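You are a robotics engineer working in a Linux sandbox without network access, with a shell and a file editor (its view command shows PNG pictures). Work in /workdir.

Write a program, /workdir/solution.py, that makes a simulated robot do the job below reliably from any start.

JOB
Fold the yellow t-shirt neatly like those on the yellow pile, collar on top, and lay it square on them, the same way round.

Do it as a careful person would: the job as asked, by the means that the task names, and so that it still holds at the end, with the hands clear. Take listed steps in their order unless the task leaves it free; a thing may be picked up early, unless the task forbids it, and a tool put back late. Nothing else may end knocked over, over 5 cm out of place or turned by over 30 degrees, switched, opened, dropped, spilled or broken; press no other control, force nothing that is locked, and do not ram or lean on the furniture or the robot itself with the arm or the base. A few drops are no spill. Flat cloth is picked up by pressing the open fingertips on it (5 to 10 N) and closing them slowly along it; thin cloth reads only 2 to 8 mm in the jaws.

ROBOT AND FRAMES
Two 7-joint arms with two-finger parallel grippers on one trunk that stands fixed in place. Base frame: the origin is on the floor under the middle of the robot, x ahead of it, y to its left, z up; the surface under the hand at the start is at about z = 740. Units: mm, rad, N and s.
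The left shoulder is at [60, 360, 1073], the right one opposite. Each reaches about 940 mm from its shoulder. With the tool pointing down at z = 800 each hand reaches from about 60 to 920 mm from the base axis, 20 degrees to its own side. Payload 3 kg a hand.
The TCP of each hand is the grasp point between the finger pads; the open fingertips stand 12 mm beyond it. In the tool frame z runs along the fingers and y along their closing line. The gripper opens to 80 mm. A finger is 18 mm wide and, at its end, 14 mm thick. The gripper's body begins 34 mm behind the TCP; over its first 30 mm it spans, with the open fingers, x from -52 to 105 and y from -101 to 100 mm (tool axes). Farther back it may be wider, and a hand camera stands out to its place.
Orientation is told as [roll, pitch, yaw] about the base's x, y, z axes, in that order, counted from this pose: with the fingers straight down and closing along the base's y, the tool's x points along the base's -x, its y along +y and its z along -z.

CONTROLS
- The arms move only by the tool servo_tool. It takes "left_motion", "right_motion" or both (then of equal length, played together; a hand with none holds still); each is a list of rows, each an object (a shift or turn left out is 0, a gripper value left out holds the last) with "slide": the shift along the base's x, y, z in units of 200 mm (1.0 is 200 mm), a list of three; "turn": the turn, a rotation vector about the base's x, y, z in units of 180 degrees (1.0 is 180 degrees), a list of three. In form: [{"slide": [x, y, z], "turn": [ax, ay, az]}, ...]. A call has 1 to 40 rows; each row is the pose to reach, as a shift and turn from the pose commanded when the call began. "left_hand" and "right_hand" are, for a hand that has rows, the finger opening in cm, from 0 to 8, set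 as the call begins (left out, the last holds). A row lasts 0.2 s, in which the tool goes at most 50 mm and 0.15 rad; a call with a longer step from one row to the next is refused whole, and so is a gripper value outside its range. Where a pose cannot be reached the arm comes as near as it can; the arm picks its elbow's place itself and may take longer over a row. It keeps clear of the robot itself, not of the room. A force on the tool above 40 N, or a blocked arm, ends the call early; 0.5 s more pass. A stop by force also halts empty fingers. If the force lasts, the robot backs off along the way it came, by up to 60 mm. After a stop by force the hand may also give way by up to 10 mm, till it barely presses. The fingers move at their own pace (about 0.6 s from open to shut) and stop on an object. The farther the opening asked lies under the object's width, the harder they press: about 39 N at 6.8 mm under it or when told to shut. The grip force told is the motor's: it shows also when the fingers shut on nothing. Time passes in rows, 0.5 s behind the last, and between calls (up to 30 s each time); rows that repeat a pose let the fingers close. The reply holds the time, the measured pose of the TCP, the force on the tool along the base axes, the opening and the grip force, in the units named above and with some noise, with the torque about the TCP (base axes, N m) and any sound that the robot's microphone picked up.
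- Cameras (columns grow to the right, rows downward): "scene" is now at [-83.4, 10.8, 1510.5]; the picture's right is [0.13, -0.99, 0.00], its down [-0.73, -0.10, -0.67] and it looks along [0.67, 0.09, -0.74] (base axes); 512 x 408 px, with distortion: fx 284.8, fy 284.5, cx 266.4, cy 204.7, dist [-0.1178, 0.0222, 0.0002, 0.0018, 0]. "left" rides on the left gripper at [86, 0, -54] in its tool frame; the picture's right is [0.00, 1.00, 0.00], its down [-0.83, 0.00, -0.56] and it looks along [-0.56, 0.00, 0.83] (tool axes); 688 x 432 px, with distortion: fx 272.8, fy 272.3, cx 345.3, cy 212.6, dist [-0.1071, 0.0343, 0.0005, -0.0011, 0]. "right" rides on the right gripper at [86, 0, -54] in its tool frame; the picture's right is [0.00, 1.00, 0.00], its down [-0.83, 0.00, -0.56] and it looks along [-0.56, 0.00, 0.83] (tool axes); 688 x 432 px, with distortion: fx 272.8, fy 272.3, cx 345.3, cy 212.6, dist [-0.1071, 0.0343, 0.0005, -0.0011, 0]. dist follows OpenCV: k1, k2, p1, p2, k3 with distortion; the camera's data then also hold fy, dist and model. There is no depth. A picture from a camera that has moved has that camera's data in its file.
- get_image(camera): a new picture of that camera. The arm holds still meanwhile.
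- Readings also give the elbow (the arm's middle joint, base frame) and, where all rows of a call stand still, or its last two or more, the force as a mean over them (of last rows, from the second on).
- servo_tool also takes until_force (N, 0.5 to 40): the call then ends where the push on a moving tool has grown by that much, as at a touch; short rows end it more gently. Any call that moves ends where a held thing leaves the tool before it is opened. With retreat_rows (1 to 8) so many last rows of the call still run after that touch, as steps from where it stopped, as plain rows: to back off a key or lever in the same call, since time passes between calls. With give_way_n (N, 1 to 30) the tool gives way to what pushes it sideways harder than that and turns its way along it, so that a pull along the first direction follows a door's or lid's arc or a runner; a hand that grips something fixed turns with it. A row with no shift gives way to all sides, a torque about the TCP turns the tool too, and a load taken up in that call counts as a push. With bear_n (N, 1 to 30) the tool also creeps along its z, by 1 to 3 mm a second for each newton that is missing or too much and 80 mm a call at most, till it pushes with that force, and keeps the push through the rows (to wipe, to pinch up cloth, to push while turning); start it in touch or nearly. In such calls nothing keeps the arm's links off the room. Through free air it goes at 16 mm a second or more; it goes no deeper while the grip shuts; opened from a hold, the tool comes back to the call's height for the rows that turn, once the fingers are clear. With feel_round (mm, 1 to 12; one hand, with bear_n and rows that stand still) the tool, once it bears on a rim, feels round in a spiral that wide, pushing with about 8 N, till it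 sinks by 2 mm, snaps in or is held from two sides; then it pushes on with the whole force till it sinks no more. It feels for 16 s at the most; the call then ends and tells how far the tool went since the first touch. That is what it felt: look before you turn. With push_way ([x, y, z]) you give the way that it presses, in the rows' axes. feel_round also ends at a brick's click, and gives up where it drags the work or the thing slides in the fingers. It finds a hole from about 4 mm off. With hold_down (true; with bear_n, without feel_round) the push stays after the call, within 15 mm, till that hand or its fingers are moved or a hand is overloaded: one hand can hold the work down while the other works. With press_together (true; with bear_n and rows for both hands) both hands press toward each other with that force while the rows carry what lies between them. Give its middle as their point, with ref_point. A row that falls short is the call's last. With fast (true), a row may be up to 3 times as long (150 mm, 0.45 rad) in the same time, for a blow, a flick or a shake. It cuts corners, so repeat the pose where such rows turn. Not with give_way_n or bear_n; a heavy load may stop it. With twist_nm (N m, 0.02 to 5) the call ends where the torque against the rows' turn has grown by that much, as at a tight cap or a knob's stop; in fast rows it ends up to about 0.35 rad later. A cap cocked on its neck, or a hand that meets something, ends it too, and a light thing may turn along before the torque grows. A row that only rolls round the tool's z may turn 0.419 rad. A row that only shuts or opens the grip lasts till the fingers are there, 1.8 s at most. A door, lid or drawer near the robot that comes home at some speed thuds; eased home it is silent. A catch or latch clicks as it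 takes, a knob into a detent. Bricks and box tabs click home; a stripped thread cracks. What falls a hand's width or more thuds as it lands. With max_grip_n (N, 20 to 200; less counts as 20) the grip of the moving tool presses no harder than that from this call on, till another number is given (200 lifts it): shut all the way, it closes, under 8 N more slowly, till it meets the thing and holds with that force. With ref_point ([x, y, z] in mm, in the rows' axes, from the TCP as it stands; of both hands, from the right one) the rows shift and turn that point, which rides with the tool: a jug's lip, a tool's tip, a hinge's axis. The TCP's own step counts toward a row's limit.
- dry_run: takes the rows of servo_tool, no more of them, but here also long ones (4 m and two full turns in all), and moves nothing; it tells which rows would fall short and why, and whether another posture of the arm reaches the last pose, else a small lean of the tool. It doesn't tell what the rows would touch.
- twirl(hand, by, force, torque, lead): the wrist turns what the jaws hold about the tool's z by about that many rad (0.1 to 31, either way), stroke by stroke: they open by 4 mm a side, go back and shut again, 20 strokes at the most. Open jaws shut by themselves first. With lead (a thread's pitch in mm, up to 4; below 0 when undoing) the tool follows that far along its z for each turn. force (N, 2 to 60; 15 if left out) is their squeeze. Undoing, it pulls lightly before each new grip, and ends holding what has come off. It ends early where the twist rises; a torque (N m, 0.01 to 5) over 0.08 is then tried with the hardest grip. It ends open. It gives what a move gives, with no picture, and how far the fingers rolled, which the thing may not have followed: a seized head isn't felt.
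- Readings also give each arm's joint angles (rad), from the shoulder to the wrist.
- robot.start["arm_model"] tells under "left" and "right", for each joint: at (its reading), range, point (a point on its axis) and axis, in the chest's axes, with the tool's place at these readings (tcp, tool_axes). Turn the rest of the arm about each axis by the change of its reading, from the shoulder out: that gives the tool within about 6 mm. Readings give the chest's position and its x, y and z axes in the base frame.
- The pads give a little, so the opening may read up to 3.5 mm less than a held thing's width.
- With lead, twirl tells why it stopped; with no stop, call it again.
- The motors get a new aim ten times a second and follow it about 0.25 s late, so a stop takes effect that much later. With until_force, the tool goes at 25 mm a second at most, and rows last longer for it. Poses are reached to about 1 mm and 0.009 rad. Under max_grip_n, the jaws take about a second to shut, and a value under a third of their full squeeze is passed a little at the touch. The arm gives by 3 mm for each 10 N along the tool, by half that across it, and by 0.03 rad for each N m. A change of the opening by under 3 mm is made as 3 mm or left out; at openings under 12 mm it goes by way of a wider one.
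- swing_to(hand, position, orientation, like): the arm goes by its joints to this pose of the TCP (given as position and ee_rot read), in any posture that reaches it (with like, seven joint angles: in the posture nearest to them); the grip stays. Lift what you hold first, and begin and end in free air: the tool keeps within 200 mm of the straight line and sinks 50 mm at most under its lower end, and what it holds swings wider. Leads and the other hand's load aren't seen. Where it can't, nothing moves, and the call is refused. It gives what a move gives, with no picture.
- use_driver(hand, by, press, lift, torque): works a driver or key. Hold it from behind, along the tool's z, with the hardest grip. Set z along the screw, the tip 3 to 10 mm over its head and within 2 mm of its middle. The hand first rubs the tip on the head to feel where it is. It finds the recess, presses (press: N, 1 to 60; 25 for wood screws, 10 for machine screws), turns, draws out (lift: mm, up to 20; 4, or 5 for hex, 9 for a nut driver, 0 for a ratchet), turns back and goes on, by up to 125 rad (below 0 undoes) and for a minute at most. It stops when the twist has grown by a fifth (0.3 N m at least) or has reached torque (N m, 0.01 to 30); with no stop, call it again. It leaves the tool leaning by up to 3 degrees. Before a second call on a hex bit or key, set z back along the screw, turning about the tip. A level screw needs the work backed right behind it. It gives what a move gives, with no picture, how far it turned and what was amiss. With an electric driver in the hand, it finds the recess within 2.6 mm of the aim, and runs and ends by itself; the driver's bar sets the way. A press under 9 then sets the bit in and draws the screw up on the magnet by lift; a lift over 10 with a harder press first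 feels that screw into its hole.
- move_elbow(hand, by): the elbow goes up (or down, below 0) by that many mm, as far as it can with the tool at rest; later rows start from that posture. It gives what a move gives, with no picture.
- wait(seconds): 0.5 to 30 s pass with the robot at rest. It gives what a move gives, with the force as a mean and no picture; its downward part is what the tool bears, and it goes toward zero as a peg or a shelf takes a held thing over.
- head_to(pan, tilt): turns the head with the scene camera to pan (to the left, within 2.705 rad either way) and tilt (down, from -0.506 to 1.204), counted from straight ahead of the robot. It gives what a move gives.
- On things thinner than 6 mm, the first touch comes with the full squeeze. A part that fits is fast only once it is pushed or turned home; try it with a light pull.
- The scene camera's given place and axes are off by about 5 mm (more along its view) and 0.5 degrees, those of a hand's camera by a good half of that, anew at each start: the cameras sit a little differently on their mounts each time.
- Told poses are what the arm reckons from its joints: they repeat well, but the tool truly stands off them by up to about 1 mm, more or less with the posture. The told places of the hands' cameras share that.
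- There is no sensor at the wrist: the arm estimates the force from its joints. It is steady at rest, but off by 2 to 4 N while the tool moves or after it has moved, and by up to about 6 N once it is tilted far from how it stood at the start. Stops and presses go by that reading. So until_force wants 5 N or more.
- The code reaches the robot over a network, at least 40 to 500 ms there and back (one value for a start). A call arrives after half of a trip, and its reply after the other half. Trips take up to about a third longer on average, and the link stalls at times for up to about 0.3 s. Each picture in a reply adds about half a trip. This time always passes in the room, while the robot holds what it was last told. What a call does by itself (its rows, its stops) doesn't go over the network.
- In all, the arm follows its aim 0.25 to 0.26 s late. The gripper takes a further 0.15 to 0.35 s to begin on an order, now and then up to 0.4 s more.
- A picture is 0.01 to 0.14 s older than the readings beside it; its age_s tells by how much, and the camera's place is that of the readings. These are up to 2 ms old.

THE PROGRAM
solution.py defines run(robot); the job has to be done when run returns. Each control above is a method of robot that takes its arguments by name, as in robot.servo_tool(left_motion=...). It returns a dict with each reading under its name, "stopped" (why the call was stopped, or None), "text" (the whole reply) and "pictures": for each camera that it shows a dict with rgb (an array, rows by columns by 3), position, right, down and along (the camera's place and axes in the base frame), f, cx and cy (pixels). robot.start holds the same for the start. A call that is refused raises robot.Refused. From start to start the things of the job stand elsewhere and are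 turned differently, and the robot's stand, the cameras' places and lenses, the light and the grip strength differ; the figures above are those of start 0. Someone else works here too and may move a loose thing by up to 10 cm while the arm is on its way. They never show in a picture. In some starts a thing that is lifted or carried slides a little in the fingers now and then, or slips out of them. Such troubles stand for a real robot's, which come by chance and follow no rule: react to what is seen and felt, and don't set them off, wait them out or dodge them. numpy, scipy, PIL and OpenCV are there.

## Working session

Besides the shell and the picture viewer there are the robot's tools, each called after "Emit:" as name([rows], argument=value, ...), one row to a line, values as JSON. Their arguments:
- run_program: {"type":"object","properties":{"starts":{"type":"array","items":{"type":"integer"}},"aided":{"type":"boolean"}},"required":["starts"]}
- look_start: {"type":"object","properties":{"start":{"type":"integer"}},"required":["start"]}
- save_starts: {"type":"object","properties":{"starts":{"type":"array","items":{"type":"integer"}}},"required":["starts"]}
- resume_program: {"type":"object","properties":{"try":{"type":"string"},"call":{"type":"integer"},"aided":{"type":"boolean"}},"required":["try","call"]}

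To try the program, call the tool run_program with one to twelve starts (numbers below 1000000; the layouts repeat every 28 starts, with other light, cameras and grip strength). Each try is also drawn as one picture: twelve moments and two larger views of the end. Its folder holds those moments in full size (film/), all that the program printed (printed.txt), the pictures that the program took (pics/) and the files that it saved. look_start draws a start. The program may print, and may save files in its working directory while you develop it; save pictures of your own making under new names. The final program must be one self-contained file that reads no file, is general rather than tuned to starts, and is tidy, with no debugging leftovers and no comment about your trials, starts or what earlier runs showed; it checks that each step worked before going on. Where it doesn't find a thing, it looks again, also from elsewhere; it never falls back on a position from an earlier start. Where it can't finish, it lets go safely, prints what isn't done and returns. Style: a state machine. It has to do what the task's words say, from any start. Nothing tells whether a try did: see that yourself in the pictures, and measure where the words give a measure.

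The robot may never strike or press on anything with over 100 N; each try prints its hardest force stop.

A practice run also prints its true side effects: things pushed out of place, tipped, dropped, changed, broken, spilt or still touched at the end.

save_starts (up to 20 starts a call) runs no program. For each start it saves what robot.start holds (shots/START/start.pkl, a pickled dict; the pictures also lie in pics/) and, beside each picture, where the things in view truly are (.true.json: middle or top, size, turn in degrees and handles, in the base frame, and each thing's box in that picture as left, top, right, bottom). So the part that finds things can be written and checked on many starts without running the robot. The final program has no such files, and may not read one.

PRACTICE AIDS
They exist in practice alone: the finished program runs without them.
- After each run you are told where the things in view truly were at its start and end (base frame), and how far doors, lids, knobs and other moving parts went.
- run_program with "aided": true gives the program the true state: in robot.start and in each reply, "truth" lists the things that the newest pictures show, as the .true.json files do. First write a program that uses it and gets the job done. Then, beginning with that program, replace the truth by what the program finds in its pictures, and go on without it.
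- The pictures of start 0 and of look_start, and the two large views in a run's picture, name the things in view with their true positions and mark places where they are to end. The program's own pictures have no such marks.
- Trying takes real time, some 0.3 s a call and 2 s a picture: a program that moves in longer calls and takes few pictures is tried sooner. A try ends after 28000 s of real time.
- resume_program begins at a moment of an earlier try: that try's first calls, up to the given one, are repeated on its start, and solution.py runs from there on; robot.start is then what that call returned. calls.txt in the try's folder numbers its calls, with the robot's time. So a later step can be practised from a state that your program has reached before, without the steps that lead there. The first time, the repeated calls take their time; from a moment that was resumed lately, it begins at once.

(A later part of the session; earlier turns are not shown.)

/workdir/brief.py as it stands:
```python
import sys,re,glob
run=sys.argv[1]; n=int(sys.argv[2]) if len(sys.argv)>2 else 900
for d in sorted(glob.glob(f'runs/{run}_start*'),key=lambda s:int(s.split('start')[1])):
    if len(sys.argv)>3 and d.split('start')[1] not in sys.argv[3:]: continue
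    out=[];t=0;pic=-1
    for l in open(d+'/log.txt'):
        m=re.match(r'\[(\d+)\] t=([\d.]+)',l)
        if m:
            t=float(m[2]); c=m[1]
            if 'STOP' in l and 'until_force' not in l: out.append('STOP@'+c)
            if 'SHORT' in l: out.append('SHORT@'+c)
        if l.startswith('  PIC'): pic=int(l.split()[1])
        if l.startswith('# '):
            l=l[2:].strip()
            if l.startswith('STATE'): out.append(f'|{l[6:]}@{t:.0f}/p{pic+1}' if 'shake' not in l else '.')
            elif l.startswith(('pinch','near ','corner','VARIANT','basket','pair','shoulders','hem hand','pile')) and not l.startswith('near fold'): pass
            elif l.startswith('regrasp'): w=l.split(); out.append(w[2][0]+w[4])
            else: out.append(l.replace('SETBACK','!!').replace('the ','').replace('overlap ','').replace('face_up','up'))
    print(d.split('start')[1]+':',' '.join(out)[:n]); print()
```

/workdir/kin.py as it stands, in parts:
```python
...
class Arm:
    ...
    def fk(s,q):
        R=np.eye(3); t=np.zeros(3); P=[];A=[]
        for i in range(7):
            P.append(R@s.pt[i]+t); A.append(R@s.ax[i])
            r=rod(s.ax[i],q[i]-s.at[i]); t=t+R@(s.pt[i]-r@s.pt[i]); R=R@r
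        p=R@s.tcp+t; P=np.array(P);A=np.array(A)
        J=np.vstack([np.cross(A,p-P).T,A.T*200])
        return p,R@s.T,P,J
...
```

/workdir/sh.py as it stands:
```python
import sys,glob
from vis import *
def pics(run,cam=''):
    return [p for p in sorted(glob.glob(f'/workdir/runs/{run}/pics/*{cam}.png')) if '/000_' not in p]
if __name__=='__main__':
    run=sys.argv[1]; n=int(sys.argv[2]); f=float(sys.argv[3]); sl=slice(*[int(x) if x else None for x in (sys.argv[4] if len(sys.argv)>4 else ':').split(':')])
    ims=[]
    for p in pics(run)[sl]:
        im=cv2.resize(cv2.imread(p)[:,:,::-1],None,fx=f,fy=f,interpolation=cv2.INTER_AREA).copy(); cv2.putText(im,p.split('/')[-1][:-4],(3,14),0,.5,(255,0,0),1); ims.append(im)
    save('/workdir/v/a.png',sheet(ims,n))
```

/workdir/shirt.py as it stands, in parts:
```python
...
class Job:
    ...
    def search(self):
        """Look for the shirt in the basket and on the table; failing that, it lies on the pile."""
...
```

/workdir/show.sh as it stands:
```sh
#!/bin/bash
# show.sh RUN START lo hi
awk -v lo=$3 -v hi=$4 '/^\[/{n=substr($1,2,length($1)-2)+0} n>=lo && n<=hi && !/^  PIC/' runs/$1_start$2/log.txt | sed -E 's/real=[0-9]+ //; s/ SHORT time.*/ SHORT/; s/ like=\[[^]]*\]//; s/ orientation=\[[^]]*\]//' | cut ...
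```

Emit:
run_program(starts=[154,155,157,161,163,164,165,167,169,170,172,173], aided=true)

```text
start 154: the program ran to its end; ended at 637 s after 280 calls; force stops 0; side effects: none; picture: runs/020_start154/film.png
truly, at the start (base frame, mm): yellow t-shirt middle [689.0, 99.0, 778.0], its own corners (two of the hem, then the upper outer ends) [[659.0, 78.0, 746.0], [683.0, 132.0, 746.0], [683.0, 192.0, 746.0], [719.0, 48.0, 746.0]], the middle of its top edge [709.0, 139.0, 792.0], 19% lying open; felt basket middle [685.0, 111.0, 770.0], turned -104.0 degrees
truly, at the end (base frame, mm): yellow t-shirt middle [611.0, -169.0, 755.0], its own corners (two of the hem, then the upper outer ends) [[624.0, -245.0, 756.0], [585.0, -267.0, 744.0], [644.0, -216.0, 749.0], [568.0, -182.0, 760.0]], the middle of its top edge [588.0, -275.0, 742.0], 26% lying open; folded yellow t-shirt middle [772.0, -655.0, 771.0], turned -117.0 degrees; folded yellow t-shirt middle [766.0, -657.0, 750.0], turned -119.0 degrees
Not neat: the first fold is off.
Not done: the shirt does not lie folded on the pile.
Not done: the basket is not back in its place.

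start 155: the program ran to its end; ended at 554 s after 262 calls; force stops 0; side effects: none; picture: runs/020_start155/film.png
truly, at the start (base frame, mm): yellow t-shirt middle [664.0, 236.0, 778.0], its own corners (two of the hem, then the upper outer ends) [[642.0, 206.0, 746.0], [649.0, 265.0, 746.0], [631.0, 323.0, 746.0], [708.0, 194.0, 746.0]], the middle of its top edge [672.0, 279.0, 792.0], 19% lying open; felt basket middle [657.0, 246.0, 770.0], turned -87.0 degrees
truly, at the end (base frame, mm): yellow t-shirt middle [545.0, -29.0, 746.0], its own corners (two of the hem, then the upper outer ends) [[762.0, -180.0, 745.0], [759.0, 123.0, 743.0], [484.0, 180.0, 741.0], [440.0, -266.0, 750.0]], the middle of its top edge [434.0, -17.0, 742.0], 84% lying open; felt basket middle [657.0, 399.0, 770.0], turned -90.0 degrees; folded yellow t-shirt middle [702.0, -516.0, 771.0], turned -66.0 degrees; folded yellow t-shirt middle [704.0, -525.0, 750.0], turned -69.0 degrees
Setback in stack: the cloth slipped out of the right hand.
Not done: the shirt does not lie folded on the pile.
Not done: the basket is not back in its place.

start 157: the program ran to its end; ended at 632 s after 307 calls; force stops 0; side effects: none; picture: runs/020_start157/film.png
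truly, at the start (base frame, mm): yellow t-shirt middle [616.0, 210.0, 778.0], its own corners (two of the hem, then the upper outer ends) [[587.0, 186.0, 746.0], [608.0, 242.0, 746.0], [604.0, 302.0, 746.0], [649.0, 160.0, 746.0]], the middle of its top edge [634.0, 251.0, 792.0], 18% lying open; felt basket middle [611.0, 221.0, 770.0], turned -100.0 degrees
truly, at the end (base frame, mm): yellow t-shirt middle [538.0, -210.0, 774.0], its own corners (two of the hem, then the upper outer ends) [[554.0, -233.0, 741.0], [542.0, -239.0, 742.0], [480.0, -139.0, 741.0], [516.0, -256.0, 781.0]], the middle of its top edge [445.0, -234.0, 813.0], 19% lying open
Not neat: the first fold is off.
Not done: the shirt does not lie folded on the pile.
Not done: the basket is not back in its place.

start 161: the program ran to its end; ended at 523 s after 244 calls; force stops 0; side effects: none; picture: runs/020_start161/film.png
truly, at the start (base frame, mm): yellow t-shirt middle [643.0, 171.0, 778.0], its own corners (two of the hem, then the upper outer ends) [[627.0, 138.0, 746.0], [623.0, 198.0, 746.0], [595.0, 251.0, 746.0], [694.0, 139.0, 746.0]], the middle of its top edge [643.0, 216.0, 792.0], 19% lying open; felt basket middle [635.0, 180.0, 770.0], turned -76.0 degrees
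truly, at the end (base frame, mm): yellow t-shirt middle [628.0, -168.0, 754.0], its own corners (two of the hem, then the upper outer ends) [[653.0, -265.0, 760.0], [599.0, -265.0, 744.0], [681.0, -223.0, 749.0], [575.0, -211.0, 750.0]], the middle of its top edge [618.0, -272.0, 742.0], 25% lying open; folded yellow t-shirt middle [766.0, -636.0, 771.0], turned -99.0 degrees; folded yellow t-shirt middle [763.0, -650.0, 750.0], turned -102.0 degrees
Setback in fold_in_half: the cloth slipped out of the right hand.
Not done: the shirt does not lie folded on the pile.
Not done: the basket is not back in its place.

start 163: the program ran to its end; ended at 527 s after 242 calls; force stops 0; side effects: none; picture: runs/020_start163/film.png
truly, at the start (base frame, mm): yellow t-shirt middle [559.0, 126.0, 778.0], its own corners (two of the hem, then the upper outer ends) [[529.0, 104.0, 746.0], [554.0, 158.0, 746.0], [555.0, 219.0, 746.0], [588.0, 73.0, 746.0]], the middle of its top edge [581.0, 165.0, 792.0], 18% lying open; felt basket middle [556.0, 137.0, 770.0], turned -105.0 degrees
truly, at the end (base frame, mm): yellow t-shirt middle [562.0, -665.0, 800.0], its own corners (two of the hem, then the upper outer ends) [[619.0, -697.0, 794.0], [637.0, -667.0, 798.0], [611.0, -725.0, 803.0], [625.0, -617.0, 805.0]], the middle of its top edge [659.0, -702.0, 783.0], 25% lying open; folded yellow t-shirt middle [567.0, -664.0, 771.0], turned -104.0 degrees; folded yellow t-shirt middle [563.0, -674.0, 750.0], turned -106.0 degrees
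Setback in shake_out: the cloth has caught on a finger of the right hand.
Setback in take_hem: the cloth slipped out of the right hand.
Not done: the shirt does not lie folded on the pile.
Not done: the basket is not back in its place.

start 164: the program ran to its end; ended at 481 s after 235 calls; force stops 0; side effects: none; picture: runs/020_start164/film.png
truly, at the start (base frame, mm): yellow t-shirt middle [594.0, 236.0, 778.0], its own corners (two of the hem, then the upper outer ends) [[584.0, 201.0, 746.0], [570.0, 259.0, 746.0], [533.0, 306.0, 746.0], [650.0, 213.0, 746.0]], the middle of its top edge [586.0, 280.0, 792.0], 18% lying open; felt basket middle [584.0, 243.0, 770.0], turned -67.0 degrees
truly, at the end (base frame, mm): yellow t-shirt middle [580.0, -25.0, 745.0], its own corners (two of the hem, then the upper outer ends) [[727.0, 45.0, 742.0], [753.0, -208.0, 743.0], [402.0, -214.0, 748.0], [603.0, 166.0, 741.0]], the middle of its top edge [398.0, 51.0, 742.0], 84% lying open; folded yellow t-shirt middle [495.0, -463.0, 771.0], turned -79.0 degrees; folded yellow t-shirt middle [497.0, -465.0, 750.0], turned -81.0 degrees; felt basket middle [587.0, 396.0, 770.0], turned -90.0 degrees
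Setback in stack: the cloth slipped out of the right hand.
Not done: the shirt does not lie folded on the pile.
Not done: the basket is not back in its place.

start 165: the program ran to its end; ended at 526 s after 233 calls; force stops 0; side effects: none; picture: runs/020_start165/film.png
truly, at the start (base frame, mm): yellow t-shirt middle [609.0, 146.0, 778.0], its own corners (two of the hem, then the upper outer ends) [[587.0, 116.0, 746.0], [594.0, 175.0, 746.0], [576.0, 233.0, 746.0], [653.0, 105.0, 746.0]], the middle of its top edge [617.0, 189.0, 792.0], 19% lying open; felt basket middle [602.0, 156.0, 770.0], turned -87.0 degrees
truly, at the end (base frame, mm): yellow t-shirt middle [496.0, -108.0, 751.0], its own corners (two of the hem, then the upper outer ends) [[624.0, 69.0, 750.0], [420.0, 102.0, 745.0], [391.0, -39.0, 777.0], [682.0, -261.0, 744.0]], the middle of its top edge [513.0, -158.0, 743.0], 56% lying open; felt basket middle [601.0, 365.0, 770.0], turned -90.0 degrees
Setback in stack: a hand fell short of its goal.
Setback in shake_out: the cloth has caught on a finger of the right hand.
Not done: the shirt does not lie folded on the pile.
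Not done: the basket is not back in its place.

start 167: the program ran to its end; ended at 496 s after 224 calls; force stops 0; side effects: none; picture: runs/020_start167/film.png
truly, at the start (base frame, mm): yellow t-shirt middle [630.0, 227.0, 778.0], its own corners (two of the hem, then the upper outer ends) [[602.0, 202.0, 746.0], [620.0, 259.0, 746.0], [612.0, 318.0, 746.0], [666.0, 179.0, 746.0]], the middle of its top edge [645.0, 269.0, 792.0], 19% lying open; felt basket middle [624.0, 238.0, 770.0], turned -97.0 degrees
truly, at the end (base frame, mm): yellow t-shirt middle [601.0, -528.0, 799.0], its own corners (two of the hem, then the upper outer ends) [[636.0, -569.0, 796.0], [674.0, -551.0, 788.0], [647.0, -589.0, 788.0], [671.0, -486.0, 783.0]], the middle of its top edge [727.0, -554.0, 791.0], 26% lying open; folded yellow t-shirt middle [612.0, -529.0, 771.0], turned -98.0 degrees; folded yellow t-shirt middle [610.0, -543.0, 750.0], turned -101.0 degrees
Setback in shake_out: the cloth slipped out of the left hand.
Setback in find_corner: the cloth has caught on a finger of the left hand.
Not done: the shirt does not lie folded on the pile.
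Not done: the basket is not back in its place.

start 169: the program ran to its end; ended at 436 s after 197 calls; force stops 0; side effects: none; picture: runs/020_start169/film.png
truly, at the start (base frame, mm): yellow t-shirt middle [600.0, 200.0, 778.0], its own corners (two of the hem, then the upper outer ends) [[584.0, 167.0, 746.0], [580.0, 226.0, 746.0], [552.0, 280.0, 746.0], [651.0, 167.0, 746.0]], the middle of its top edge [601.0, 244.0, 792.0], 18% lying open; felt basket middle [592.0, 209.0, 770.0], turned -77.0 degrees
truly, at the end (base frame, mm): yellow t-shirt middle [537.0, -112.0, 769.0], its own corners (two of the hem, then the upper outer ends) [[534.0, -181.0, 742.0], [593.0, -223.0, 742.0], [530.0, -163.0, 741.0], [518.0, -108.0, 741.0]], the middle of its top edge [579.0, -56.0, 742.0], 21% lying open
Not neat: forced.
Not done: the shirt does not lie folded on the pile.
Not done: the basket is not back in its place.

start 170: the program ran to its end; ended at 585 s after 269 calls; force stops 0; side effects: none; picture: runs/020_start170/film.png
truly, at the start (base frame, mm): yellow t-shirt middle [698.0, 123.0, 778.0], its own corners (two of the hem, then the upper outer ends) [[682.0, 90.0, 746.0], [678.0, 149.0, 746.0], [649.0, 202.0, 746.0], [749.0, 91.0, 746.0]], the middle of its top edge [698.0, 167.0, 792.0], 19% lying open; felt basket middle [690.0, 132.0, 770.0], turned -76.0 degrees
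truly, at the end (base frame, mm): yellow t-shirt middle [623.0, -87.0, 745.0], its own corners (two of the hem, then the upper outer ends) [[488.0, 152.0, 742.0], [794.0, 116.0, 759.0], [807.0, -186.0, 742.0], [456.0, -150.0, 741.0]], the middle of its top edge [593.0, -282.0, 742.0], 91% lying open; felt basket middle [690.0, 366.0, 770.0], turned -90.0 degrees
Setback in stack: the cloth slipped out of the right hand.
Not done: the shirt does not lie folded on the pile.
Not done: the basket is not back in its place.

start 172: the program ran to its end; ended at 527 s after 219 calls; force stops 0; side effects: none; picture: runs/020_start172/film.png
truly, at the start (base frame, mm): yellow t-shirt middle [704.0, 139.0, 778.0], its own corners (two of the hem, then the upper outer ends) [[677.0, 114.0, 746.0], [694.0, 171.0, 746.0], [686.0, 230.0, 746.0], [741.0, 92.0, 746.0]], the middle of its top edge [719.0, 181.0, 792.0], 19% lying open; felt basket middle [699.0, 150.0, 770.0], turned -96.0 degrees
truly, at the end (base frame, mm): yellow t-shirt middle [591.0, -546.0, 795.0], its own corners (two of the hem, then the upper outer ends) [[644.0, -593.0, 794.0], [675.0, -573.0, 792.0], [624.0, -627.0, 792.0], [657.0, -511.0, 797.0]], the middle of its top edge [692.0, -584.0, 784.0], 24% lying open; folded yellow t-shirt middle [612.0, -542.0, 771.0], turned -107.0 degrees; folded yellow t-shirt middle [608.0, -549.0, 750.0], turned -110.0 degrees
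Setback in take_shoulders: the cloth slipped out of the left hand.
Done: the shirt lies folded and square on the pile, collar on top.
Not done: the basket is not back in its place.

start 173: the program ran to its end; ended at 545 s after 231 calls; force stops 1, the hardest at 40 N; side effects: none; picture: runs/020_start173/film.png
truly, at the start (base frame, mm): yellow t-shirt middle [698.0, 141.0, 778.0], its own corners (two of the hem, then the upper outer ends) [[692.0, 104.0, 746.0], [670.0, 159.0, 746.0], [627.0, 202.0, 746.0], [756.0, 125.0, 746.0]], the middle of its top edge [684.0, 183.0, 792.0], 18% lying open; felt basket middle [687.0, 146.0, 770.0], turned -59.0 degrees
truly, at the end (base frame, mm): yellow t-shirt middle [630.0, 0.0, 767.0], its own corners (two of the hem, then the upper outer ends) [[659.0, 33.0, 760.0], [638.0, 81.0, 741.0], [601.0, 42.0, 741.0], [687.0, -84.0, 745.0]], the middle of its top edge [585.0, -6.0, 741.0], 20% lying open
Setback in find_corner: a move was stopped: stopped in row 8 (left hand): the force on the tool passed its limit at 40 N (the readings are from after the stop); the commanded pose is now the measured one.
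Not neat: forced.
Not done: the shirt does not lie folded on the pile.
Not done: the basket is not back in its place.
```

```bash
cd /workdir; python brief.py 020 9000 | sed -E 's/Spread\(([^ ]*) (a[^ ]*) (ov[^ ]*) (top[^ ]*)[^)]*\)/S(\1 \2 \3 \4)/g; s/ holds \[[^]]*\]//g; s/ lean (left|right) [0-9]+//g; s/ span [0-9]+ -> [0-9]+//g; s/ FLAWS \[\]//g; s/\|survey.*make_room@[0-9]+\/p[0-9]+//; s/ side -?1 \[\[[^|]*//g'
```

```text
154:  . l384 . r362 . l412 |find_corner@104/p22 |inspect@142/p25 inspect 1198 up 0 S(378,-26 a-1.3 ov0.79 top17) |take_shoulders@148/p26 line 90 line 170 |inspect@174/p27 inspect 1273 up 0 S(531,-230 a64.7 ov0.83 top60) |take_shoulders@180/p28 line 90 close hands 195 |inspect@220/p29 inspect 1342 up 0 S(800,-71 a170.3 ov0.87 top52) |take_hem@227/p30 line 170 |inspect@260/p31 inspect 1492 up 0 S(651,130 a-103.5 ov0.96 top12) |fold_side@268/p32|check_side@287/p32 edges [145, 142, 174, 165, 50, 86, 121, 99] error [-19.  34.] FLAWS ['first fold is off'] |start_over@302/p33 . l449 . r417 . l350 . r323 . l399 |find_corner@407/p53 |inspect@447/p56 inspect 1360 up 0 S(386,-93 a12.6 ov0.91 top27) |take_shoulders@453/p57 line 90 line 170 |inspect@482/p58 inspect 1543 up 1 S(535,-224 a84.7 ov0.96 top4) |take_shoulders@487/p59 line 90 |inspect@514/p60 inspect 1344 up 0 S(784,-37 a-177.4 ov0.90 top54) |take_hem@520/p61 line 170 |inspect@549/p62 inspect 1590 up 0 S(659,116 a-99.7 ov0.97 top4) |fold_side@558/p63|check_side@572/p63 edges [149, 148, 201, 169, 64, 82, 93, 97] error [-1.  3.] |fold_side@586/p64|check_side@600/p64 edges [71, 89, 96, 101, 54, 72, 81, 85] error [5. 7.] strip Block(630,-87 a-100.1 163x421 out11 fill0.95) |fold_in_half@619/p65 |check_packet@637/p65

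155:  . l277 . r371 . l424 |find_corner@96/p22 |inspect@133/p25 inspect 1404 up 0 S(389,-26 a-2.8 ov0.96 top1) |take_shoulders@139/p26 line 90 line 170 |inspect@167/p27 inspect 1580 up 0 S(534,-234 a82.4 ov0.97 top10) |take_shoulders@172/p28 line 90 |inspect@212/p29 inspect 1481 up 0 S(770,-57 a-179.9 ov0.93 top37) |take_hem@217/p30 line 170 |inspect@249/p31 inspect 1568 up 0 S(659,118 a-99.9 ov0.96 top0) |fold_side@258/p32|check_side@274/p32 edges [143, 147, 193, 170, 66, 82, 94, 101] error [1. 3.] |fold_side@288/p33|check_side@302/p33 edges [67, 84, 95, 96, 51, 70, 82, 89] error [3. 5.] strip Block(634,-84 a-98.9 158x422 out16 fill0.97) |fold_in_half@319/p34 |check_packet@339/p34 packet Block(615,-180 a-99.9 173x209 out5 fill0.94) |stack@355/p35 INJECT stack right [ 725. -502.  904.] !! cloth slipped out of right hand |recover@383/p38 |search@389/p38 |take_off@398/p41 . l171 . r190 . l307 . r431 |find_corner@474/p57 |inspect@510/p60 inspect 1381 up 0 S(530,-244 a78.2 ov0.89 top50) |take_shoulders@516/p61 line 90 |inspect@554/p62

157:  . l404 . r392 . l424 |find_corner@99/p22 |inspect@136/p25 inspect 1164 up 0 S(381,-31 a-9.5 ov0.81 top44) |take_shoulders@142/p26 line 90 line 170 close hands 199 |inspect@167/p27 inspect 1224 up 0 S(537,-236 a88.9 ov0.82 top44) |take_shoulders@175/p28 line 90 |inspect@210/p29 inspect 1301 up 0 S(774,-27 a-168.3 ov0.86 top51) |take_hem@218/p30 line 170 |inspect@246/p31 inspect 1306 up 0 S(611,167 a-91.9 ov0.88 top27) |take_shoulders@255/p32 line 90 |inspect@292/p33 inspect 1486 up 0 S(786,-55 a-175.8 ov0.94 top23) |take_hem@298/p34 line 170 |inspect@325/p35 inspect 1469 up 0 S(621,149 a-101.8 ov0.97 top15) |fold_side@334/p36|check_side@352/p36 edges [152, 147, 164, 125, 61, 88, 114, 118] error [-9. 25.] FLAWS ['first fold is off'] |start_over@366/p37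 . l459 . r426 . l399 . r414 |find_corner@450/p53 |inspect@488/p56 inspect 1020 up 0 S(381,-38 a5.0 ov0.73 top92) |pick_corner@494/p57 . l398 . . r430 |find_corner@552/p69 |inspect@589/p72 inspect 999 up 0 S(335,-27 a-14.3 ov0.66 top60) |pick_corner@595/p73 . r424 .

161:  . l434 . r484 |find_corner@79/p18 |inspect@116/p21 inspect 1327 up 1 S(502,-260 a70.1 ov0.81 top27) |take_shoulders@121/p22 line 90 |inspect@146/p23 inspect 1379 up 0 S(777,-46 a-177.7 ov0.91 top42) |take_hem@151/p24 line 170 |inspect@176/p25 inspect 1568 up 0 S(670,114 a-97.5 ov0.96 top4) |fold_side@184/p26|check_side@197/p26 edges [144, 144, 202, 158, 61, 80, 91, 97] error [-7.  2.] |fold_side@211/p27|check_side@224/p27 edges [80, 89, 99, 100, 45, 66, 78, 85] error [15.  7.] strip Block(656,-86 a-97.8 159x432 out13 fill0.95) |fold_in_half@238/p28 INJECT fold_in_half right [658. -74. 893.] !! cloth slipped out of right hand |recover@255/p28 |search@263/p28 |inspect@269/p30 inspect 720 up 0 S(335,-130 a0.6 ov0.38 top21) |pick_corner@270/p31 . l346 . r450 . l472 |find_corner@331/p43 |inspect@367/p46 inspect 1523 up 1 S(533,-251 a72.2 ov0.94 top29) |take_shoulders@374/p47 line 90 |inspect@402/p48 inspect 1370 up 0 S(776,-33 a-176.7 ov0.90 top48) |take_hem@409/p49 line 170 |inspect@435/p50 inspect 1581 up 0 S(657,117 a-97.5 ov0.96 top3) |fold_side@444/p51|check_side@457/p51 edges [147, 149, 192, 160, 67, 83, 96, 101] error [0. 6.] |fold_side@471/p52|check_side@483/p52 edges [73, 87, 95, 99, 54, 71, 84, 89] error [7. 4.] strip Block(640,-81 a-96.9 161x425 out13 fill0.96) |fold_in_half@501/p53 |check_packet@523/p53

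163:  . l432 . !! cloth has caught on a finger of right hand |recover@79/p16 . r439 . l428 . r442 |find_corner@128/p28 |inspect@164/p31 inspect 1147 up 1 S(499,-260 a73.1 ov0.80 top53) |take_shoulders@170/p32 line 90 |inspect@199/p33 inspect 1190 up 0 S(746,-52 a-175.7 ov0.86 top71) |take_hem@204/p34 line 170 INJECT take_hem right [ 668. -229. 1057.] !! cloth slipped out of right hand |recover@229/p35 close hands 171 SHORT@129 . r455 . l440 |find_corner@277/p43 |inspect@314/p46 inspect 1263 up 0 S(479,186 a-67.9 ov0.69 top21) |take_shoulders@320/p47 line 90 |inspect@361/p48 inspect 1605 up 0 S(770,-40 a-180.1 ov0.97 top3) |take_hem@367/p49 line 170 |inspect@393/p50 inspect 1581 up 0 S(574,133 a-93.9 ov0.97 top4) |fold_side@401/p51|check_side@419/p51 edges [143, 152, 194, 171, 68, 85, 97, 103] error [3. 6.] |fold_side@434/p52|check_side@447/p52 edges [69, 82, 92, 96, 58, 77, 85, 89] error [4. 2.] strip Block(562,-73 a-94.5 161x423 out13 fill0.97) |fold_in_half@465/p53 |check_packet@479/p53 packet Block(550,-167 a-95.9 173x209 out4 fill0.95) |stack@494/p54 |check_pile@527/p57

164:  . l442 . r449 |find_corner@78/p18 |inspect@117/p21 inspect 1169 up 1 S(524,-265 a75.3 ov0.78 top38) |take_shoulders@123/p22 line 90 |inspect@149/p23 inspect 1267 up 0 S(754,-54 a-177.9 ov0.87 top61) |take_hem@155/p24 line 170 |inspect@182/p25 inspect 1568 up 0 S(607,134 a-98.7 ov0.96 top3) |fold_side@190/p26|check_side@203/p26 edges [149, 148, 190, 158, 65, 84, 95, 102] error [0. 5.] |fold_side@217/p27|check_side@231/p27 edges [64, 78, 87, 90, 55, 72, 81, 87] error [-0. -3.] strip Block(578,-65 a-98.2 154x430 out13 fill0.96) |fold_in_half@249/p28 |check_packet@264/p28 packet Block(562,-160 a-98.3 164x216 out6 fill0.96) |stack@278/p29 INJECT stack right [ 629. -430. 1032.] !! cloth slipped out of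 right hand |recover@304/p31 |search@310/p31 |inspect@316/p33 inspect 435 up 0 S(619,-96 a-90.2 ov0.23 top131) |pick_corner@318/p34 . l306 . r446 . l448 |find_corner@374/p46 |inspect@411/p49 inspect 1219 up 1 S(779,27 a-155.4 ov0.87 top39) |take_shoulders@417/p50 line 90 line 170 close hands 190 close hands 196 close hands 194 close hands 194 |inspect@440/p51 inspect 1167 up 0 S(565,-245 a87.3 ov0.75 top22) |take_shoulders@449/p52 line 90 |inspect@481/p53

165:  . l410 . r437 |find_corner@90/p18 |inspect@128/p21 inspect 1173 up 1 S(463,-264 a67.2 ov0.74 top16) |take_shoulders@134/p22 line 90 |inspect@161/p23 inspect 1395 up 0 S(765,-65 a-178.4 ov0.93 top35) |take_hem@167/p24 line 170 |inspect@199/p25 inspect 1540 up 0 S(662,125 a-99.3 ov0.95 top3) |fold_side@208/p26|check_side@227/p26 edges [148, 148, 187, 164, 72, 86, 96, 101] error [7. 5.] |fold_side@242/p27|check_side@260/p27 edges [61, 81, 92, 96, 60, 75, 85, 89] error [-4.  3.] strip Block(635,-75 a-97.9 160x436 out14 fill0.95) |fold_in_half@279/p28 |check_packet@304/p28 packet Block(617,-168 a-98.9 174x214 out4 fill0.94) |stack@321/p29 INJECT stack right [ 584. -660.  846.] !! a hand fell short of its goal |recover@355/p32 . . l187 . . !! cloth has caught on a finger of right hand |recover@419/p46 . r468 . l425 . r405 |find_corner@482/p58 |inspect@526/p61

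167:  . l435 . INJECT shake_out left [ 560.  -21. 1450.] !! cloth slipped out of left hand |recover@82/p14 |search@92/p14 |inspect@98/p16 inspect 445 up 0 S(365,-365 a69.9 ov0.18 top57) |pick_corner@100/p17 . l424 . r445 . l456 |find_corner@164/p29 !! cloth has caught on a finger of left hand |recover@177/p31 . l459 . r452 |find_corner@225/p39 |inspect@268/p42 inspect 1607 up 0 S(505,-255 a71.2 ov0.97 top2) |take_shoulders@274/p43 line 90 |inspect@311/p44 inspect 1615 up 0 S(775,-47 a-180.6 ov0.96 top-1) |take_hem@317/p45 line 170 |inspect@344/p46 inspect 1522 up 0 S(606,137 a-99.8 ov0.94 top0) |fold_side@352/p47|check_side@372/p47 edges [148, 151, 191, 156, 66, 84, 95, 100] error [0. 4.] |fold_side@386/p48|check_side@404/p48 edges [69, 84, 93, 95, 54, 72, 83, 87] error [3. 3.] strip Block(580,-62 a-100.0 159x427 out12 fill0.96) |fold_in_half@423/p49 |check_packet@446/p49 packet Block(560,-155 a-101.0 168x221 out3 fill0.96) |stack@462/p50 |check_pile@496/p53

169:  . l429 . r437 |find_corner@87/p18 |inspect@127/p21 inspect 1215 up 1 S(494,-245 a70.4 ov0.84 top31) |take_shoulders@133/p22 line 90 |inspect@158/p23 inspect 1145 up 0 S(729,-94 a171.3 ov0.82 top87) |take_hem@164/p24 line 170 |inspect@192/p25 inspect 1568 up 0 S(587,141 a-97.4 ov0.97 top1) |fold_side@200/p26|check_side@217/p26 edges [144, 147, 207, 163, 60, 79, 94, 100] error [-5.  4.] |fold_side@231/p27|check_side@246/p27 edges [82, 89, 97, 99, 52, 73, 87, 93] error [15.  5.] strip Block(570,-61 a-98.4 166x426 out14 fill0.96) |fold_in_half@265/p28 |check_packet@288/p28 packet Block(553,-155 a-98.9 177x224 out6 fill0.96) |stack@303/p29 |check_pile@334/p32 result Block(590,-534 a28.0 171x227 out4 fill0.98) over 13 across -9 along 33 size 1.01 turn 4 crease 0 result Block(589,-535 a27.9 172x230 out5 fill0.98) over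 12 across -10 along 32 size 1.01 turn 4 crease 0 FLAWS ['forced'] |search@373/p34 |take_off@385/p37 . l309 . .

170:  . l434 . r440 |find_corner@80/p18 |inspect@116/p21 inspect 1325 up 0 S(509,-241 a72.9 ov0.89 top58) |take_shoulders@121/p22 line 90 |inspect@156/p23 inspect 1505 up 1 S(776,-62 a176.0 ov0.96 top11) |take_shoulders@163/p24 line 90 line 170 |inspect@189/p25 inspect 1281 up 0 S(548,-211 a85.9 ov0.88 top59) |take_shoulders@196/p26 line 90 |inspect@228/p27 inspect 1287 up 0 S(772,-19 a-175.5 ov0.89 top56) |take_hem@234/p28 line 170 |inspect@264/p29 inspect 1532 up 0 S(648,127 a-97.2 ov0.96 top2) |fold_side@273/p30|check_side@293/p30 edges [145, 148, 190, 177, 69, 84, 92, 93] error [3. 3.] |fold_side@308/p31|check_side@321/p31 edges [68, 86, 95, 101, 55, 72, 80, 83] error [4. 6.] strip Block(632,-79 a-96.5 161x428 out14 fill0.95) |fold_in_half@339/p32 |check_packet@360/p32 packet Block(619,-171 a-95.6 173x216 out3 fill0.95) |stack@376/p33 INJECT stack right [ 683. -496. 1032.] !! cloth slipped out of right hand |recover@403/p35 |search@410/p35 |inspect@417/p37 inspect 432 up 0 S(961,-682 a155.3 ov0.22 top143) |pick_corner@420/p38 . l298 . r441 . l433 |find_corner@473/p50 |inspect@512/p53 inspect 1311 up 0 S(527,-261 a76.5 ov0.89 top68) |take_shoulders@519/p54 line 90 |inspect@554/p55 inspect 1497 up 0 S(768,-32 a-180.8 ov0.95 top15) |take_hem@559/p56 line 170 |inspect@585/p57

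172:  . l434 . r445 |find_corner@94/p18 |inspect@135/p21 inspect 1285 up 1 S(552,-247 a71.4 ov0.87 top57) |take_shoulders@141/p22 line 90 INJECT take_shoulders left [ 680.  106. 1162.] !! cloth slipped out of left hand |recover@165/p22 . l436 . r436 . l443 |find_corner@222/p34 |inspect@265/p37 inspect 1318 up 0 S(542,160 a-70.5 ov0.75 top12) |take_shoulders@271/p38 line 90 |inspect@313/p39 inspect 1565 up 0 S(832,-47 a-179.1 ov0.96 top7) |take_hem@320/p40 line 170 |inspect@349/p41 inspect 1579 up 0 S(682,59 a-99.1 ov0.97 top6) |fold_side@358/p42|check_side@373/p42 edges [146, 148, 184, 151, 58, 81, 95, 101] error [-6.  6.] |fold_side@387/p43|check_side@402/p43 edges [65, 79, 89, 90, 48, 68, 81, 87] error [-1. -1.] strip Block(657,-134 a-99.3 151x419 out14 fill0.96) |fold_in_half@416/p44 |check_packet@436/p44 packet Block(639,-227 a-100.4 163x208 out5 fill0.95) |stack@452/p45 |check_pile@484/p48 result Block(599,-545 a-17.1 170x215 out1 fill0.92) over 1 across 6 along 5 size 0.94 turn 2 crease 0 result Block(596,-547 a-17.1 176x215 out1 fill0.93) over 5 across 9 along 2 size 0.96 turn -1 crease 0 |return_basket@526/p50

173:  . l430 . r449 |find_corner@91/p18 STOP@64 !! a move was stopped: stopped in row 8 (left hand): force on tool passed its limit at 40 N (readings are from after stop); commanded pose is now measured one |recover@120/p20 . l427 . r433 |find_corner@168/p28 |inspect@209/p31 inspect 1288 up 1 S(517,-254 a73.1 ov0.87 top47) |take_shoulders@215/p32 line 90 |inspect@243/p33 inspect 1240 up 0 S(777,-43 a-175.2 ov0.88 top59) |take_hem@249/p34 line 170 |inspect@280/p35 inspect 1538 up 0 S(651,116 a-96.2 ov0.96 top4) |fold_side@289/p36|check_side@307/p36 edges [139, 150, 184, 167, 73, 85, 93, 92] error [9. 2.] |fold_side@322/p37|check_side@336/p37 edges [66, 83,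 96, 101, 59, 73, 79, 80] error [0. 6.] strip Block(640,-89 a-93.0 160x429 out13 fill0.96) |fold_in_half@354/p38 |check_packet@380/p38 packet Block(634,-186 a-91.9 172x220 out3 fill0.95) |stack@396/p39 |check_pile@432/p42 result Block(593,-691 a-8.2 170x231 out1 fill0.94) over 15 across -0 along 29 size 1.01 turn 0 crease 0 result Block(591,-692 a-9.4 174x230 out3 fill0.96) over 13 across 1 along 25 size 0.97 turn -1 crease 0 FLAWS ['forced'] |search@471/p44 |take_off@485/p47 . . l260 .
```

```bash
cd /workdir && for s in 154 157; do grep -n "STATE fold_side" runs/020_start$s/log.txt | head -1; awk '/STATE fold_side/{c++} c==1&&!/^  PIC/' runs/020_start$s/log.txt | sed -E 's/real=[0-9]+ //; s/ E \(.*//' | cut -c1-150 | head -16; done; ./show.sh 020 173 55 68 200; python seq.py 020 4 154:31-32 157:35-36 
```

```text
207:# STATE fold_side
# STATE fold_side
# side 1 [[131.0, 21.0], [142.0, 346.0]] [65. 91.]
# pinch left [518. 137.] cost 2 yaw 78 pitch -2 end 78
# pinch right [ 439. -179.] cost 2 yaw 78 pitch -2 end 78
[126] t=273.2  left_hand=3.4 right_hand=3.4 L(518,137,759) g33.5 F(-0,-0,1) R(439,-178,759) g33.6 F(-1,-1,2)
[127] t=274.7  bear_n=8 L(518,137,755) g33.4 F(-2,-2,5) R(439,-178,755) g33.6 F(-1,-2,5)
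[128] t=280.4  bear_n=8 left_hand=0.0 right_hand=0.0 L(519,136,755) g5.0 F(-0,1,8) R(440,-178,755) g3.2 F(-1,-1,7)
# lean left 32
# lean right 32
[129] t=284.1   L(640,97,778) g3.1 F(2,-3,-1) R(513,-204,779) g3.1 F(-1,-0,1)
[130] t=287.1  left_hand=2.4 right_hand=2.4 L(664,92,888) g24.1 F(2,-2,-2) R(537,-209,890) g24.1 F(-0,-1,-2)
# STATE check_side
[131] t=290.9 swing_to hand=left position=[470.0, 345.0, 1200.0] orientation=[0.0, 0.0, -0.3490658503988659] like=[0.0, -0.47, 0.0, 2.22, 0.0, 1.4, -0
[132] t=292.7  right_hand=2.4 L(470,345,1200) g24.1 F(0,0,1) R(535,-184,862) g24.1 F(0,-2,2)
[133] t=298.6   L(470,345,1200) g24.1 F(-1,-1,0) R(505,-191,812) g24.1 F(0,-1,0)
[134] t=301.8  right_hand=8.0 L(470,345,1200) g24.1 F(-0,-1,-0) R(559,-70,1092) g80.0 F(0,-2,1)
252:# STATE fold_side
# STATE fold_side
# side 1 [[143.0, 14.0], [162.0, 331.0]] [65. 91.]
# pinch left [477. 163.] cost 2 yaw 79 pitch -2 end 79
# pinch right [ 396. -144.] cost 2 yaw 79 pitch -2 end 79
[153] t=338.4  left_hand=3.4 right_hand=3.4 L(476,163,758) g33.1 F(-0,2,-1) R(395,-143,760) g34.2 F(-2,2,1)
[154] t=339.8  bear_n=8 L(477,163,755) g32.7 F(-2,1,9) R(396,-143,756) g34.2 F(-3,2,6)
[155] t=345.5  bear_n=8 left_hand=0.0 right_hand=0.0 L(478,164,755) g2.7 F(2,5,8) R(397,-143,756) g6.5 F(-0,0,8)
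# lean left 32
# lean right 32
[156] t=348.8   L(624,116,777) g2.7 F(0,2,0) R(511,-182,779) g4.2 F(-3,-1,0)
[157] t=351.7  left_hand=2.4 right_hand=2.4 L(648,112,886) g23.6 F(3,1,1) R(536,-186,889) g24.3 F(-3,-2,-2)
# STATE check_side
[158] t=355.4 swing_to hand=left position=[470.0, 345.0, 1200.0] orientation=[0.0, 0.0, -0.3490658503988659] like=[0.0, -0.47, 0.0, 2.22, 0.0, 1.4, -0
[159] t=357.1  right_hand=2.4 L(471,345,1200) g23.6 F(0,1,-3) R(533,-160,863) g24.3 F(-3,-0,0)
[160] t=363.2   L(471,345,1200) g23.6 F(0,1,-1) R(503,-169,811) g24.3 F(-1,-0,-0)
[161] t=366.3  right_hand=8.0 L(471,345,1200) g23.6 F(-1,-0,-2) R(532,-53,1092) g80.2 F(-1,-1,-1)
[55] t=100.6 head_to pan=-0.15 tilt=0.8 L(420,150,795) g2.7 F(-0,-0,2) R(420,-249,796) g2.7 F(-0,0,-1) E (207,290,1356) (200,-320,1365) Q 0.41,0.27,0.07,2.70,-0.23,0.08,-0.78 0.27,0.21,0.00,2.83,-0.09
[56] t=100.6 get_image camera=scene L(420,150,795) g2.7 F(-0,-0,2) R(420,-249,796) g2.7 F(-0,0,-1) E (207,290,1356) (200,-320,1365) Q 0.41,0.27,0.07,2.70,-0.23,0.08,-0.78 0.27,0.21,0.00,2.83,-0.09,0.0
# hem hand right apex at -0.39
[57] t=104.2  left_hand=6.0 L(420,150,904) g60.5 F(-1,-1,0) R(420,-250,795) g2.7 F(-1,0,1) E (97,327,1396) (200,-320,1365) Q 0.28,-0.11,0.26,2.74,0.07,0.41,-1.00 0.27,0.21,0.00,2.83,-0.09,0.00,-1.12
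[58] t=106.5  left_hand=8.0 L(549,5,1072) g79.9 F(-0,1,-1) R(420,-250,795) g2.7 F(-0,-1,0) E (202,275,1355) (200,-320,1365) Q 0.40,0.28,0.28,1.68,-0.14,1.36,-0.33 0.27,0.21,0.00,2.83,-0.09,0.00,-1.12
[59] t=106.5 get_image camera=left L(549,5,1072) g79.9 F(-0,1,-1) R(420,-250,795) g2.7 F(-0,-1,0) E (202,275,1355) (200,-320,1365) Q 0.40,0.28,0.28,1.68,-0.14,1.36,-0.33 0.27,0.21,0.00,2.83,-0.09,0.00
# corner edge 84 [ 696. -200.]
# pinch left [ 643. -215.] cost 0 yaw -170 pitch 22 end -170
[60] t=113.2  left_hand=3.6 L(643,-215,763) g36.2 F(-1,-0,2) R(420,-250,795) g2.7 F(-1,-0,-0) E (314,154,1065) (200,-321,1365) Q 0.52,1.40,0.70,0.82,-1.21,1.03,-1.69 0.27,0.21,0.00,2.83,-0.09,0.00,-1.
[61] t=114.8  bear_n=8 L(645,-215,759) g36.2 F(-0,-1,6) R(420,-250,795) g2.7 F(-1,-0,-0) E (311,152,1058) (200,-321,1365) Q 0.53,1.42,0.70,0.79,-1.20,1.04,-1.71 0.27,0.21,0.00,2.83,-0.09,0.00,-1.12
[62] t=116.6  bear_n=8 left_hand=0.0 L(646,-215,759) g3.0 F(-1,0,9) R(420,-250,795) g2.7 F(-1,-0,-0) E (310,151,1057) (200,-321,1365) Q 0.53,1.42,0.70,0.78,-1.20,1.04,-1.71 0.27,0.21,0.00,2.83,-0.09,0
[63] t=117.7 move_elbow hand=left by=15.41069450953401 L(646,-215,759) g3.0 F(-1,0,8) R(420,-250,795) g2.7 F(-1,-0,-0) E (310,151,1057) (200,-321,1365) Q 0.53,1.42,0.70,0.78,-1.20,1.04,-1.71 0.27,0.21
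[64] t=120.1   L(642,-125,944) g3.0 F(1,-1,1) R(478,-267,948) g2.7 F(-0,0,-1) E (348,287,1209) (73,-346,1399) Q 0.01,0.99,1.02,1.38,-0.95,1.07,-1.26 0.07,-0.21,0.16,2.71,0.08,0.48,-1.61 STOP stopped i
# SETBACK a move was stopped: stopped in row 8 (left hand): the force on the tool passed its limit at 40 N (the readings are from after the stop); the commanded pose is now the measured one
# STATE recover
[65] t=122.3  left_hand=6.0 L(643,-125,944) g60.2 F(0,-1,0) R(478,-267,948) g2.7 F(-0,0,-1) E (348,287,1209) (73,-346,1399) Q 0.01,0.99,1.02,1.38,-0.95,1.07,-1.26 0.07,-0.21,0.16,2.71,0.08,0.48,-1.61
[66] t=123.9 move_elbow hand=left by=46.80672485196407 L(643,-125,944) g60.2 F(-0,0,-0) R(478,-267,948) g2.7 F(-0,1,-1) E (308,243,1251) (73,-346,1399) Q 0.28,0.77,0.55,1.42,-0.48,0.89,-1.45 0.07,-0.2
[67] t=125.5  left_hand=5.6 L(643,-125,952) g56.4 F(-0,0,1) R(478,-267,956) g2.7 F(-1,0,1) E (306,244,1253) (66,-346,1399) Q 0.28,0.76,0.56,1.42,-0.48,0.91,-1.46 0.07,-0.23,0.16,2.71,0.08,0.51,-1.61
[68] t=127.3   L(642,-73,999) g56.4 F(0,0,1) R(520,-318,1000) g2.7 F(-3,-1,-0) E (280,283,1301) (60,-353,1400) Q 0.14,0.57,0.60,1.62,-0.43,0.82,-1.51 0.01,-0.25,0.08,2.63,0.04,0.52,-1.71
```

View /workdir/v/a.png

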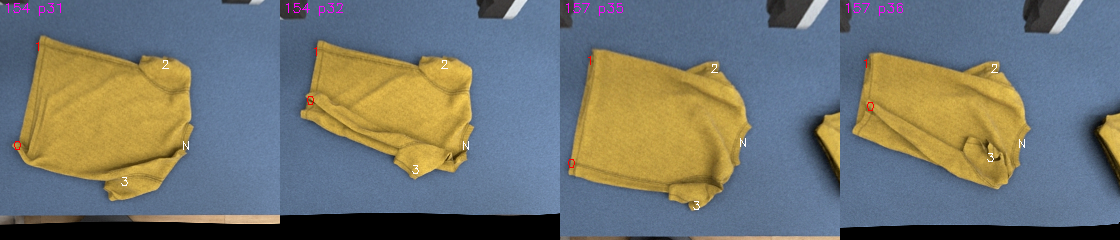

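```bash
cd /workdir && python - <<'E'
import glob,re,numpy as np
rows=[]
for d in sorted(glob.glob('runs/01[5678]_start*')+glob.glob('runs/020_start*')):
    try: L=[l for l in open(d+'/log.txt') if l.startswith('# ')]
    except FileNotFoundError: continue
    cuffs=None
    for l in L:
        m=re.search(r'cuff \[\s*(-?\d+)\.\s+(-?\d+)\.\s*\] \[\s*(-?\d+)\.\s+(-?\d+)\.',l)
        if m: c=np.array(m.groups(),float); cuffs={-1:(-c[0],c[1]),1:(c[2],c[3])}
        m=re.match(r'# side (-?1) ',l)
        if m: side=int(m[1])
        m=re.search(r'error \[\s*(-?\d+)\.\s+(-?\d+)\.',l)
        if m and cuffs: rows.append((np.dot(cuffs[side],[.85,.5])/np.hypot(.85,.5),*cuffs[side],side,int(m[1]),int(m[2]),d[5:]))
print(len(rows))
for r in sorted(rows)[:22]: print('reach %.0f cuff %.0f %.0f side %d error %d %d %s'%r)
print('big errors'); [print('reach %.0f cuff %.0f %.0f side %d error %d %d %s'%r) for r in sorted(rows) if abs(r[5])>11]
import kin
qs={'left':[0.01,0.99,1.02,1.38,-0.95,1.07,-1.26],'right':[0.07,-0.21,0.16,2.71,0.08,0.48,-1.61]}
pts={}
for h,q in qs.items():
    p,R,P,_=kin.Arm(h).fk(np.array(q)); print(h,p.round(),'x',R[:,0].round(2),'y',R[:,1].round(2),'z',R[:,2].round(2),'wrist',P[5].round(),P[6].round())
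    body=[[x,y,z] for x in(-30,0,30) for y in range(-100,101,20) for z in(-34,-64,-100)]+[[x,y,z] for x in(60,85,105) for y in(-25,0,25) for z in(-34,-64,-80)]
    pts[h]=(np.array(body),p+np.array(body)@R.T)
D=np.linalg.norm(pts['left'][1][:,None]-pts['right'][1][None],axis=2); i,j=np.unravel_index(D.argmin(),D.shape); print('gap',D.min(),pts['left'][0][i],pts['right'][0][j])
E
grep -h "corner edge\|^# pinch\|close hands\|STATE find_corner\|STATE inspect\|hem hand" runs/020_start173/log.txt | head -8; ls runs/020_start173/film
```

```text
83
reach 295 cuff 157 315 side 1 error -19 34 020_start154
reach 307 cuff 161 331 side 1 error -2 1 017_start143
reach 309 cuff 165 328 side 1 error -9 25 020_start157
reach 312 cuff 179 311 side 1 error 2 22 017_start155
reach 312 cuff 165 335 side -1 error -16 17 017_start148
reach 315 cuff 161 348 side 1 error 1 10 018_start164
reach 316 cuff 171 333 side 1 error 0 0 018_start167
reach 317 cuff 171 334 side 1 error 7 5 020_start165
reach 317 cuff 171 334 side 1 error 9 2 020_start173
reach 317 cuff 170 337 side 1 error 3 3 020_start170
reach 318 cuff 169 340 side 1 error 9 12 017_start148
reach 318 cuff 173 334 side 1 error -2 3 017_start151
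reach 319 cuff 164 350 side 1 error -6 5 017_start166
reach 319 cuff 172 337 side 1 error 4 2 018_start154
reach 319 cuff 170 341 side 1 error 7 1 018_start169
reach 320 cuff 166 348 side 1 error 1 4 017_start166
reach 320 cuff 171 340 side -1 error 8 14 017_start154
reach 320 cuff 177 331 side 1 error 2 1 017_start140
reach 321 cuff 172 340 side 1 error 0 5 018_start163
reach 321 cuff 166 351 side 1 error 0 4 020_start167
reach 322 cuff 171 345 side 1 error 2 10 017_start148
reach 322 cuff 174 340 side 1 error 9 2 018_start157
big errors
reach 295 cuff 157 315 side 1 error -19 34 020_start154
reach 309 cuff 165 328 side 1 error -9 25 020_start157
reach 312 cuff 179 311 side 1 error 2 22 017_start155
reach 312 cuff 165 335 side -1 error -16 17 017_start148
reach 318 cuff 169 340 side 1 error 9 12 017_start148
reach 320 cuff 171 340 side -1 error 8 14 017_start154
reach 335 cuff 192 335 side -1 error 4 13 017_start150
left [ 644. -126.  948.] x [0.73 0.68 0.04] y [ 0.66 -0.72  0.19] z [ 0.15 -0.11 -0.98] wrist [ 576.  -23. 1137.] [ 629. -114. 1046.]
right [ 480. -266.  950.] x [ 0.2  -0.98 -0.01] y [-0.97 -0.2  -0.16] z [ 0.15  0.04 -0.99] wrist [ 362. -288. 1140.] [ 465. -270. 1048.]
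gap 89.39545642937567 [-30  20 -64] [ -30 -100  -34]
# STATE find_corner
# hem hand right apex at -0.39
# corner edge 84 [ 696. -200.]
# pinch left [ 643. -215.] cost 0 yaw -170 pitch 22 end -170
# STATE find_corner
# hem hand right apex at -0.31
# corner edge 78 [ 700. -164.]
# pinch left [ 667. -176.] cost 0 yaw -164 pitch 18 end -164
00_0s.png
01_30s.png
02_63s.png
03_96s.png
04_135s.png
05_171s.png
06_222s.png
07_305s.png
08_419s.png
09_471s.png
10_512s.png
11_545s.png
```

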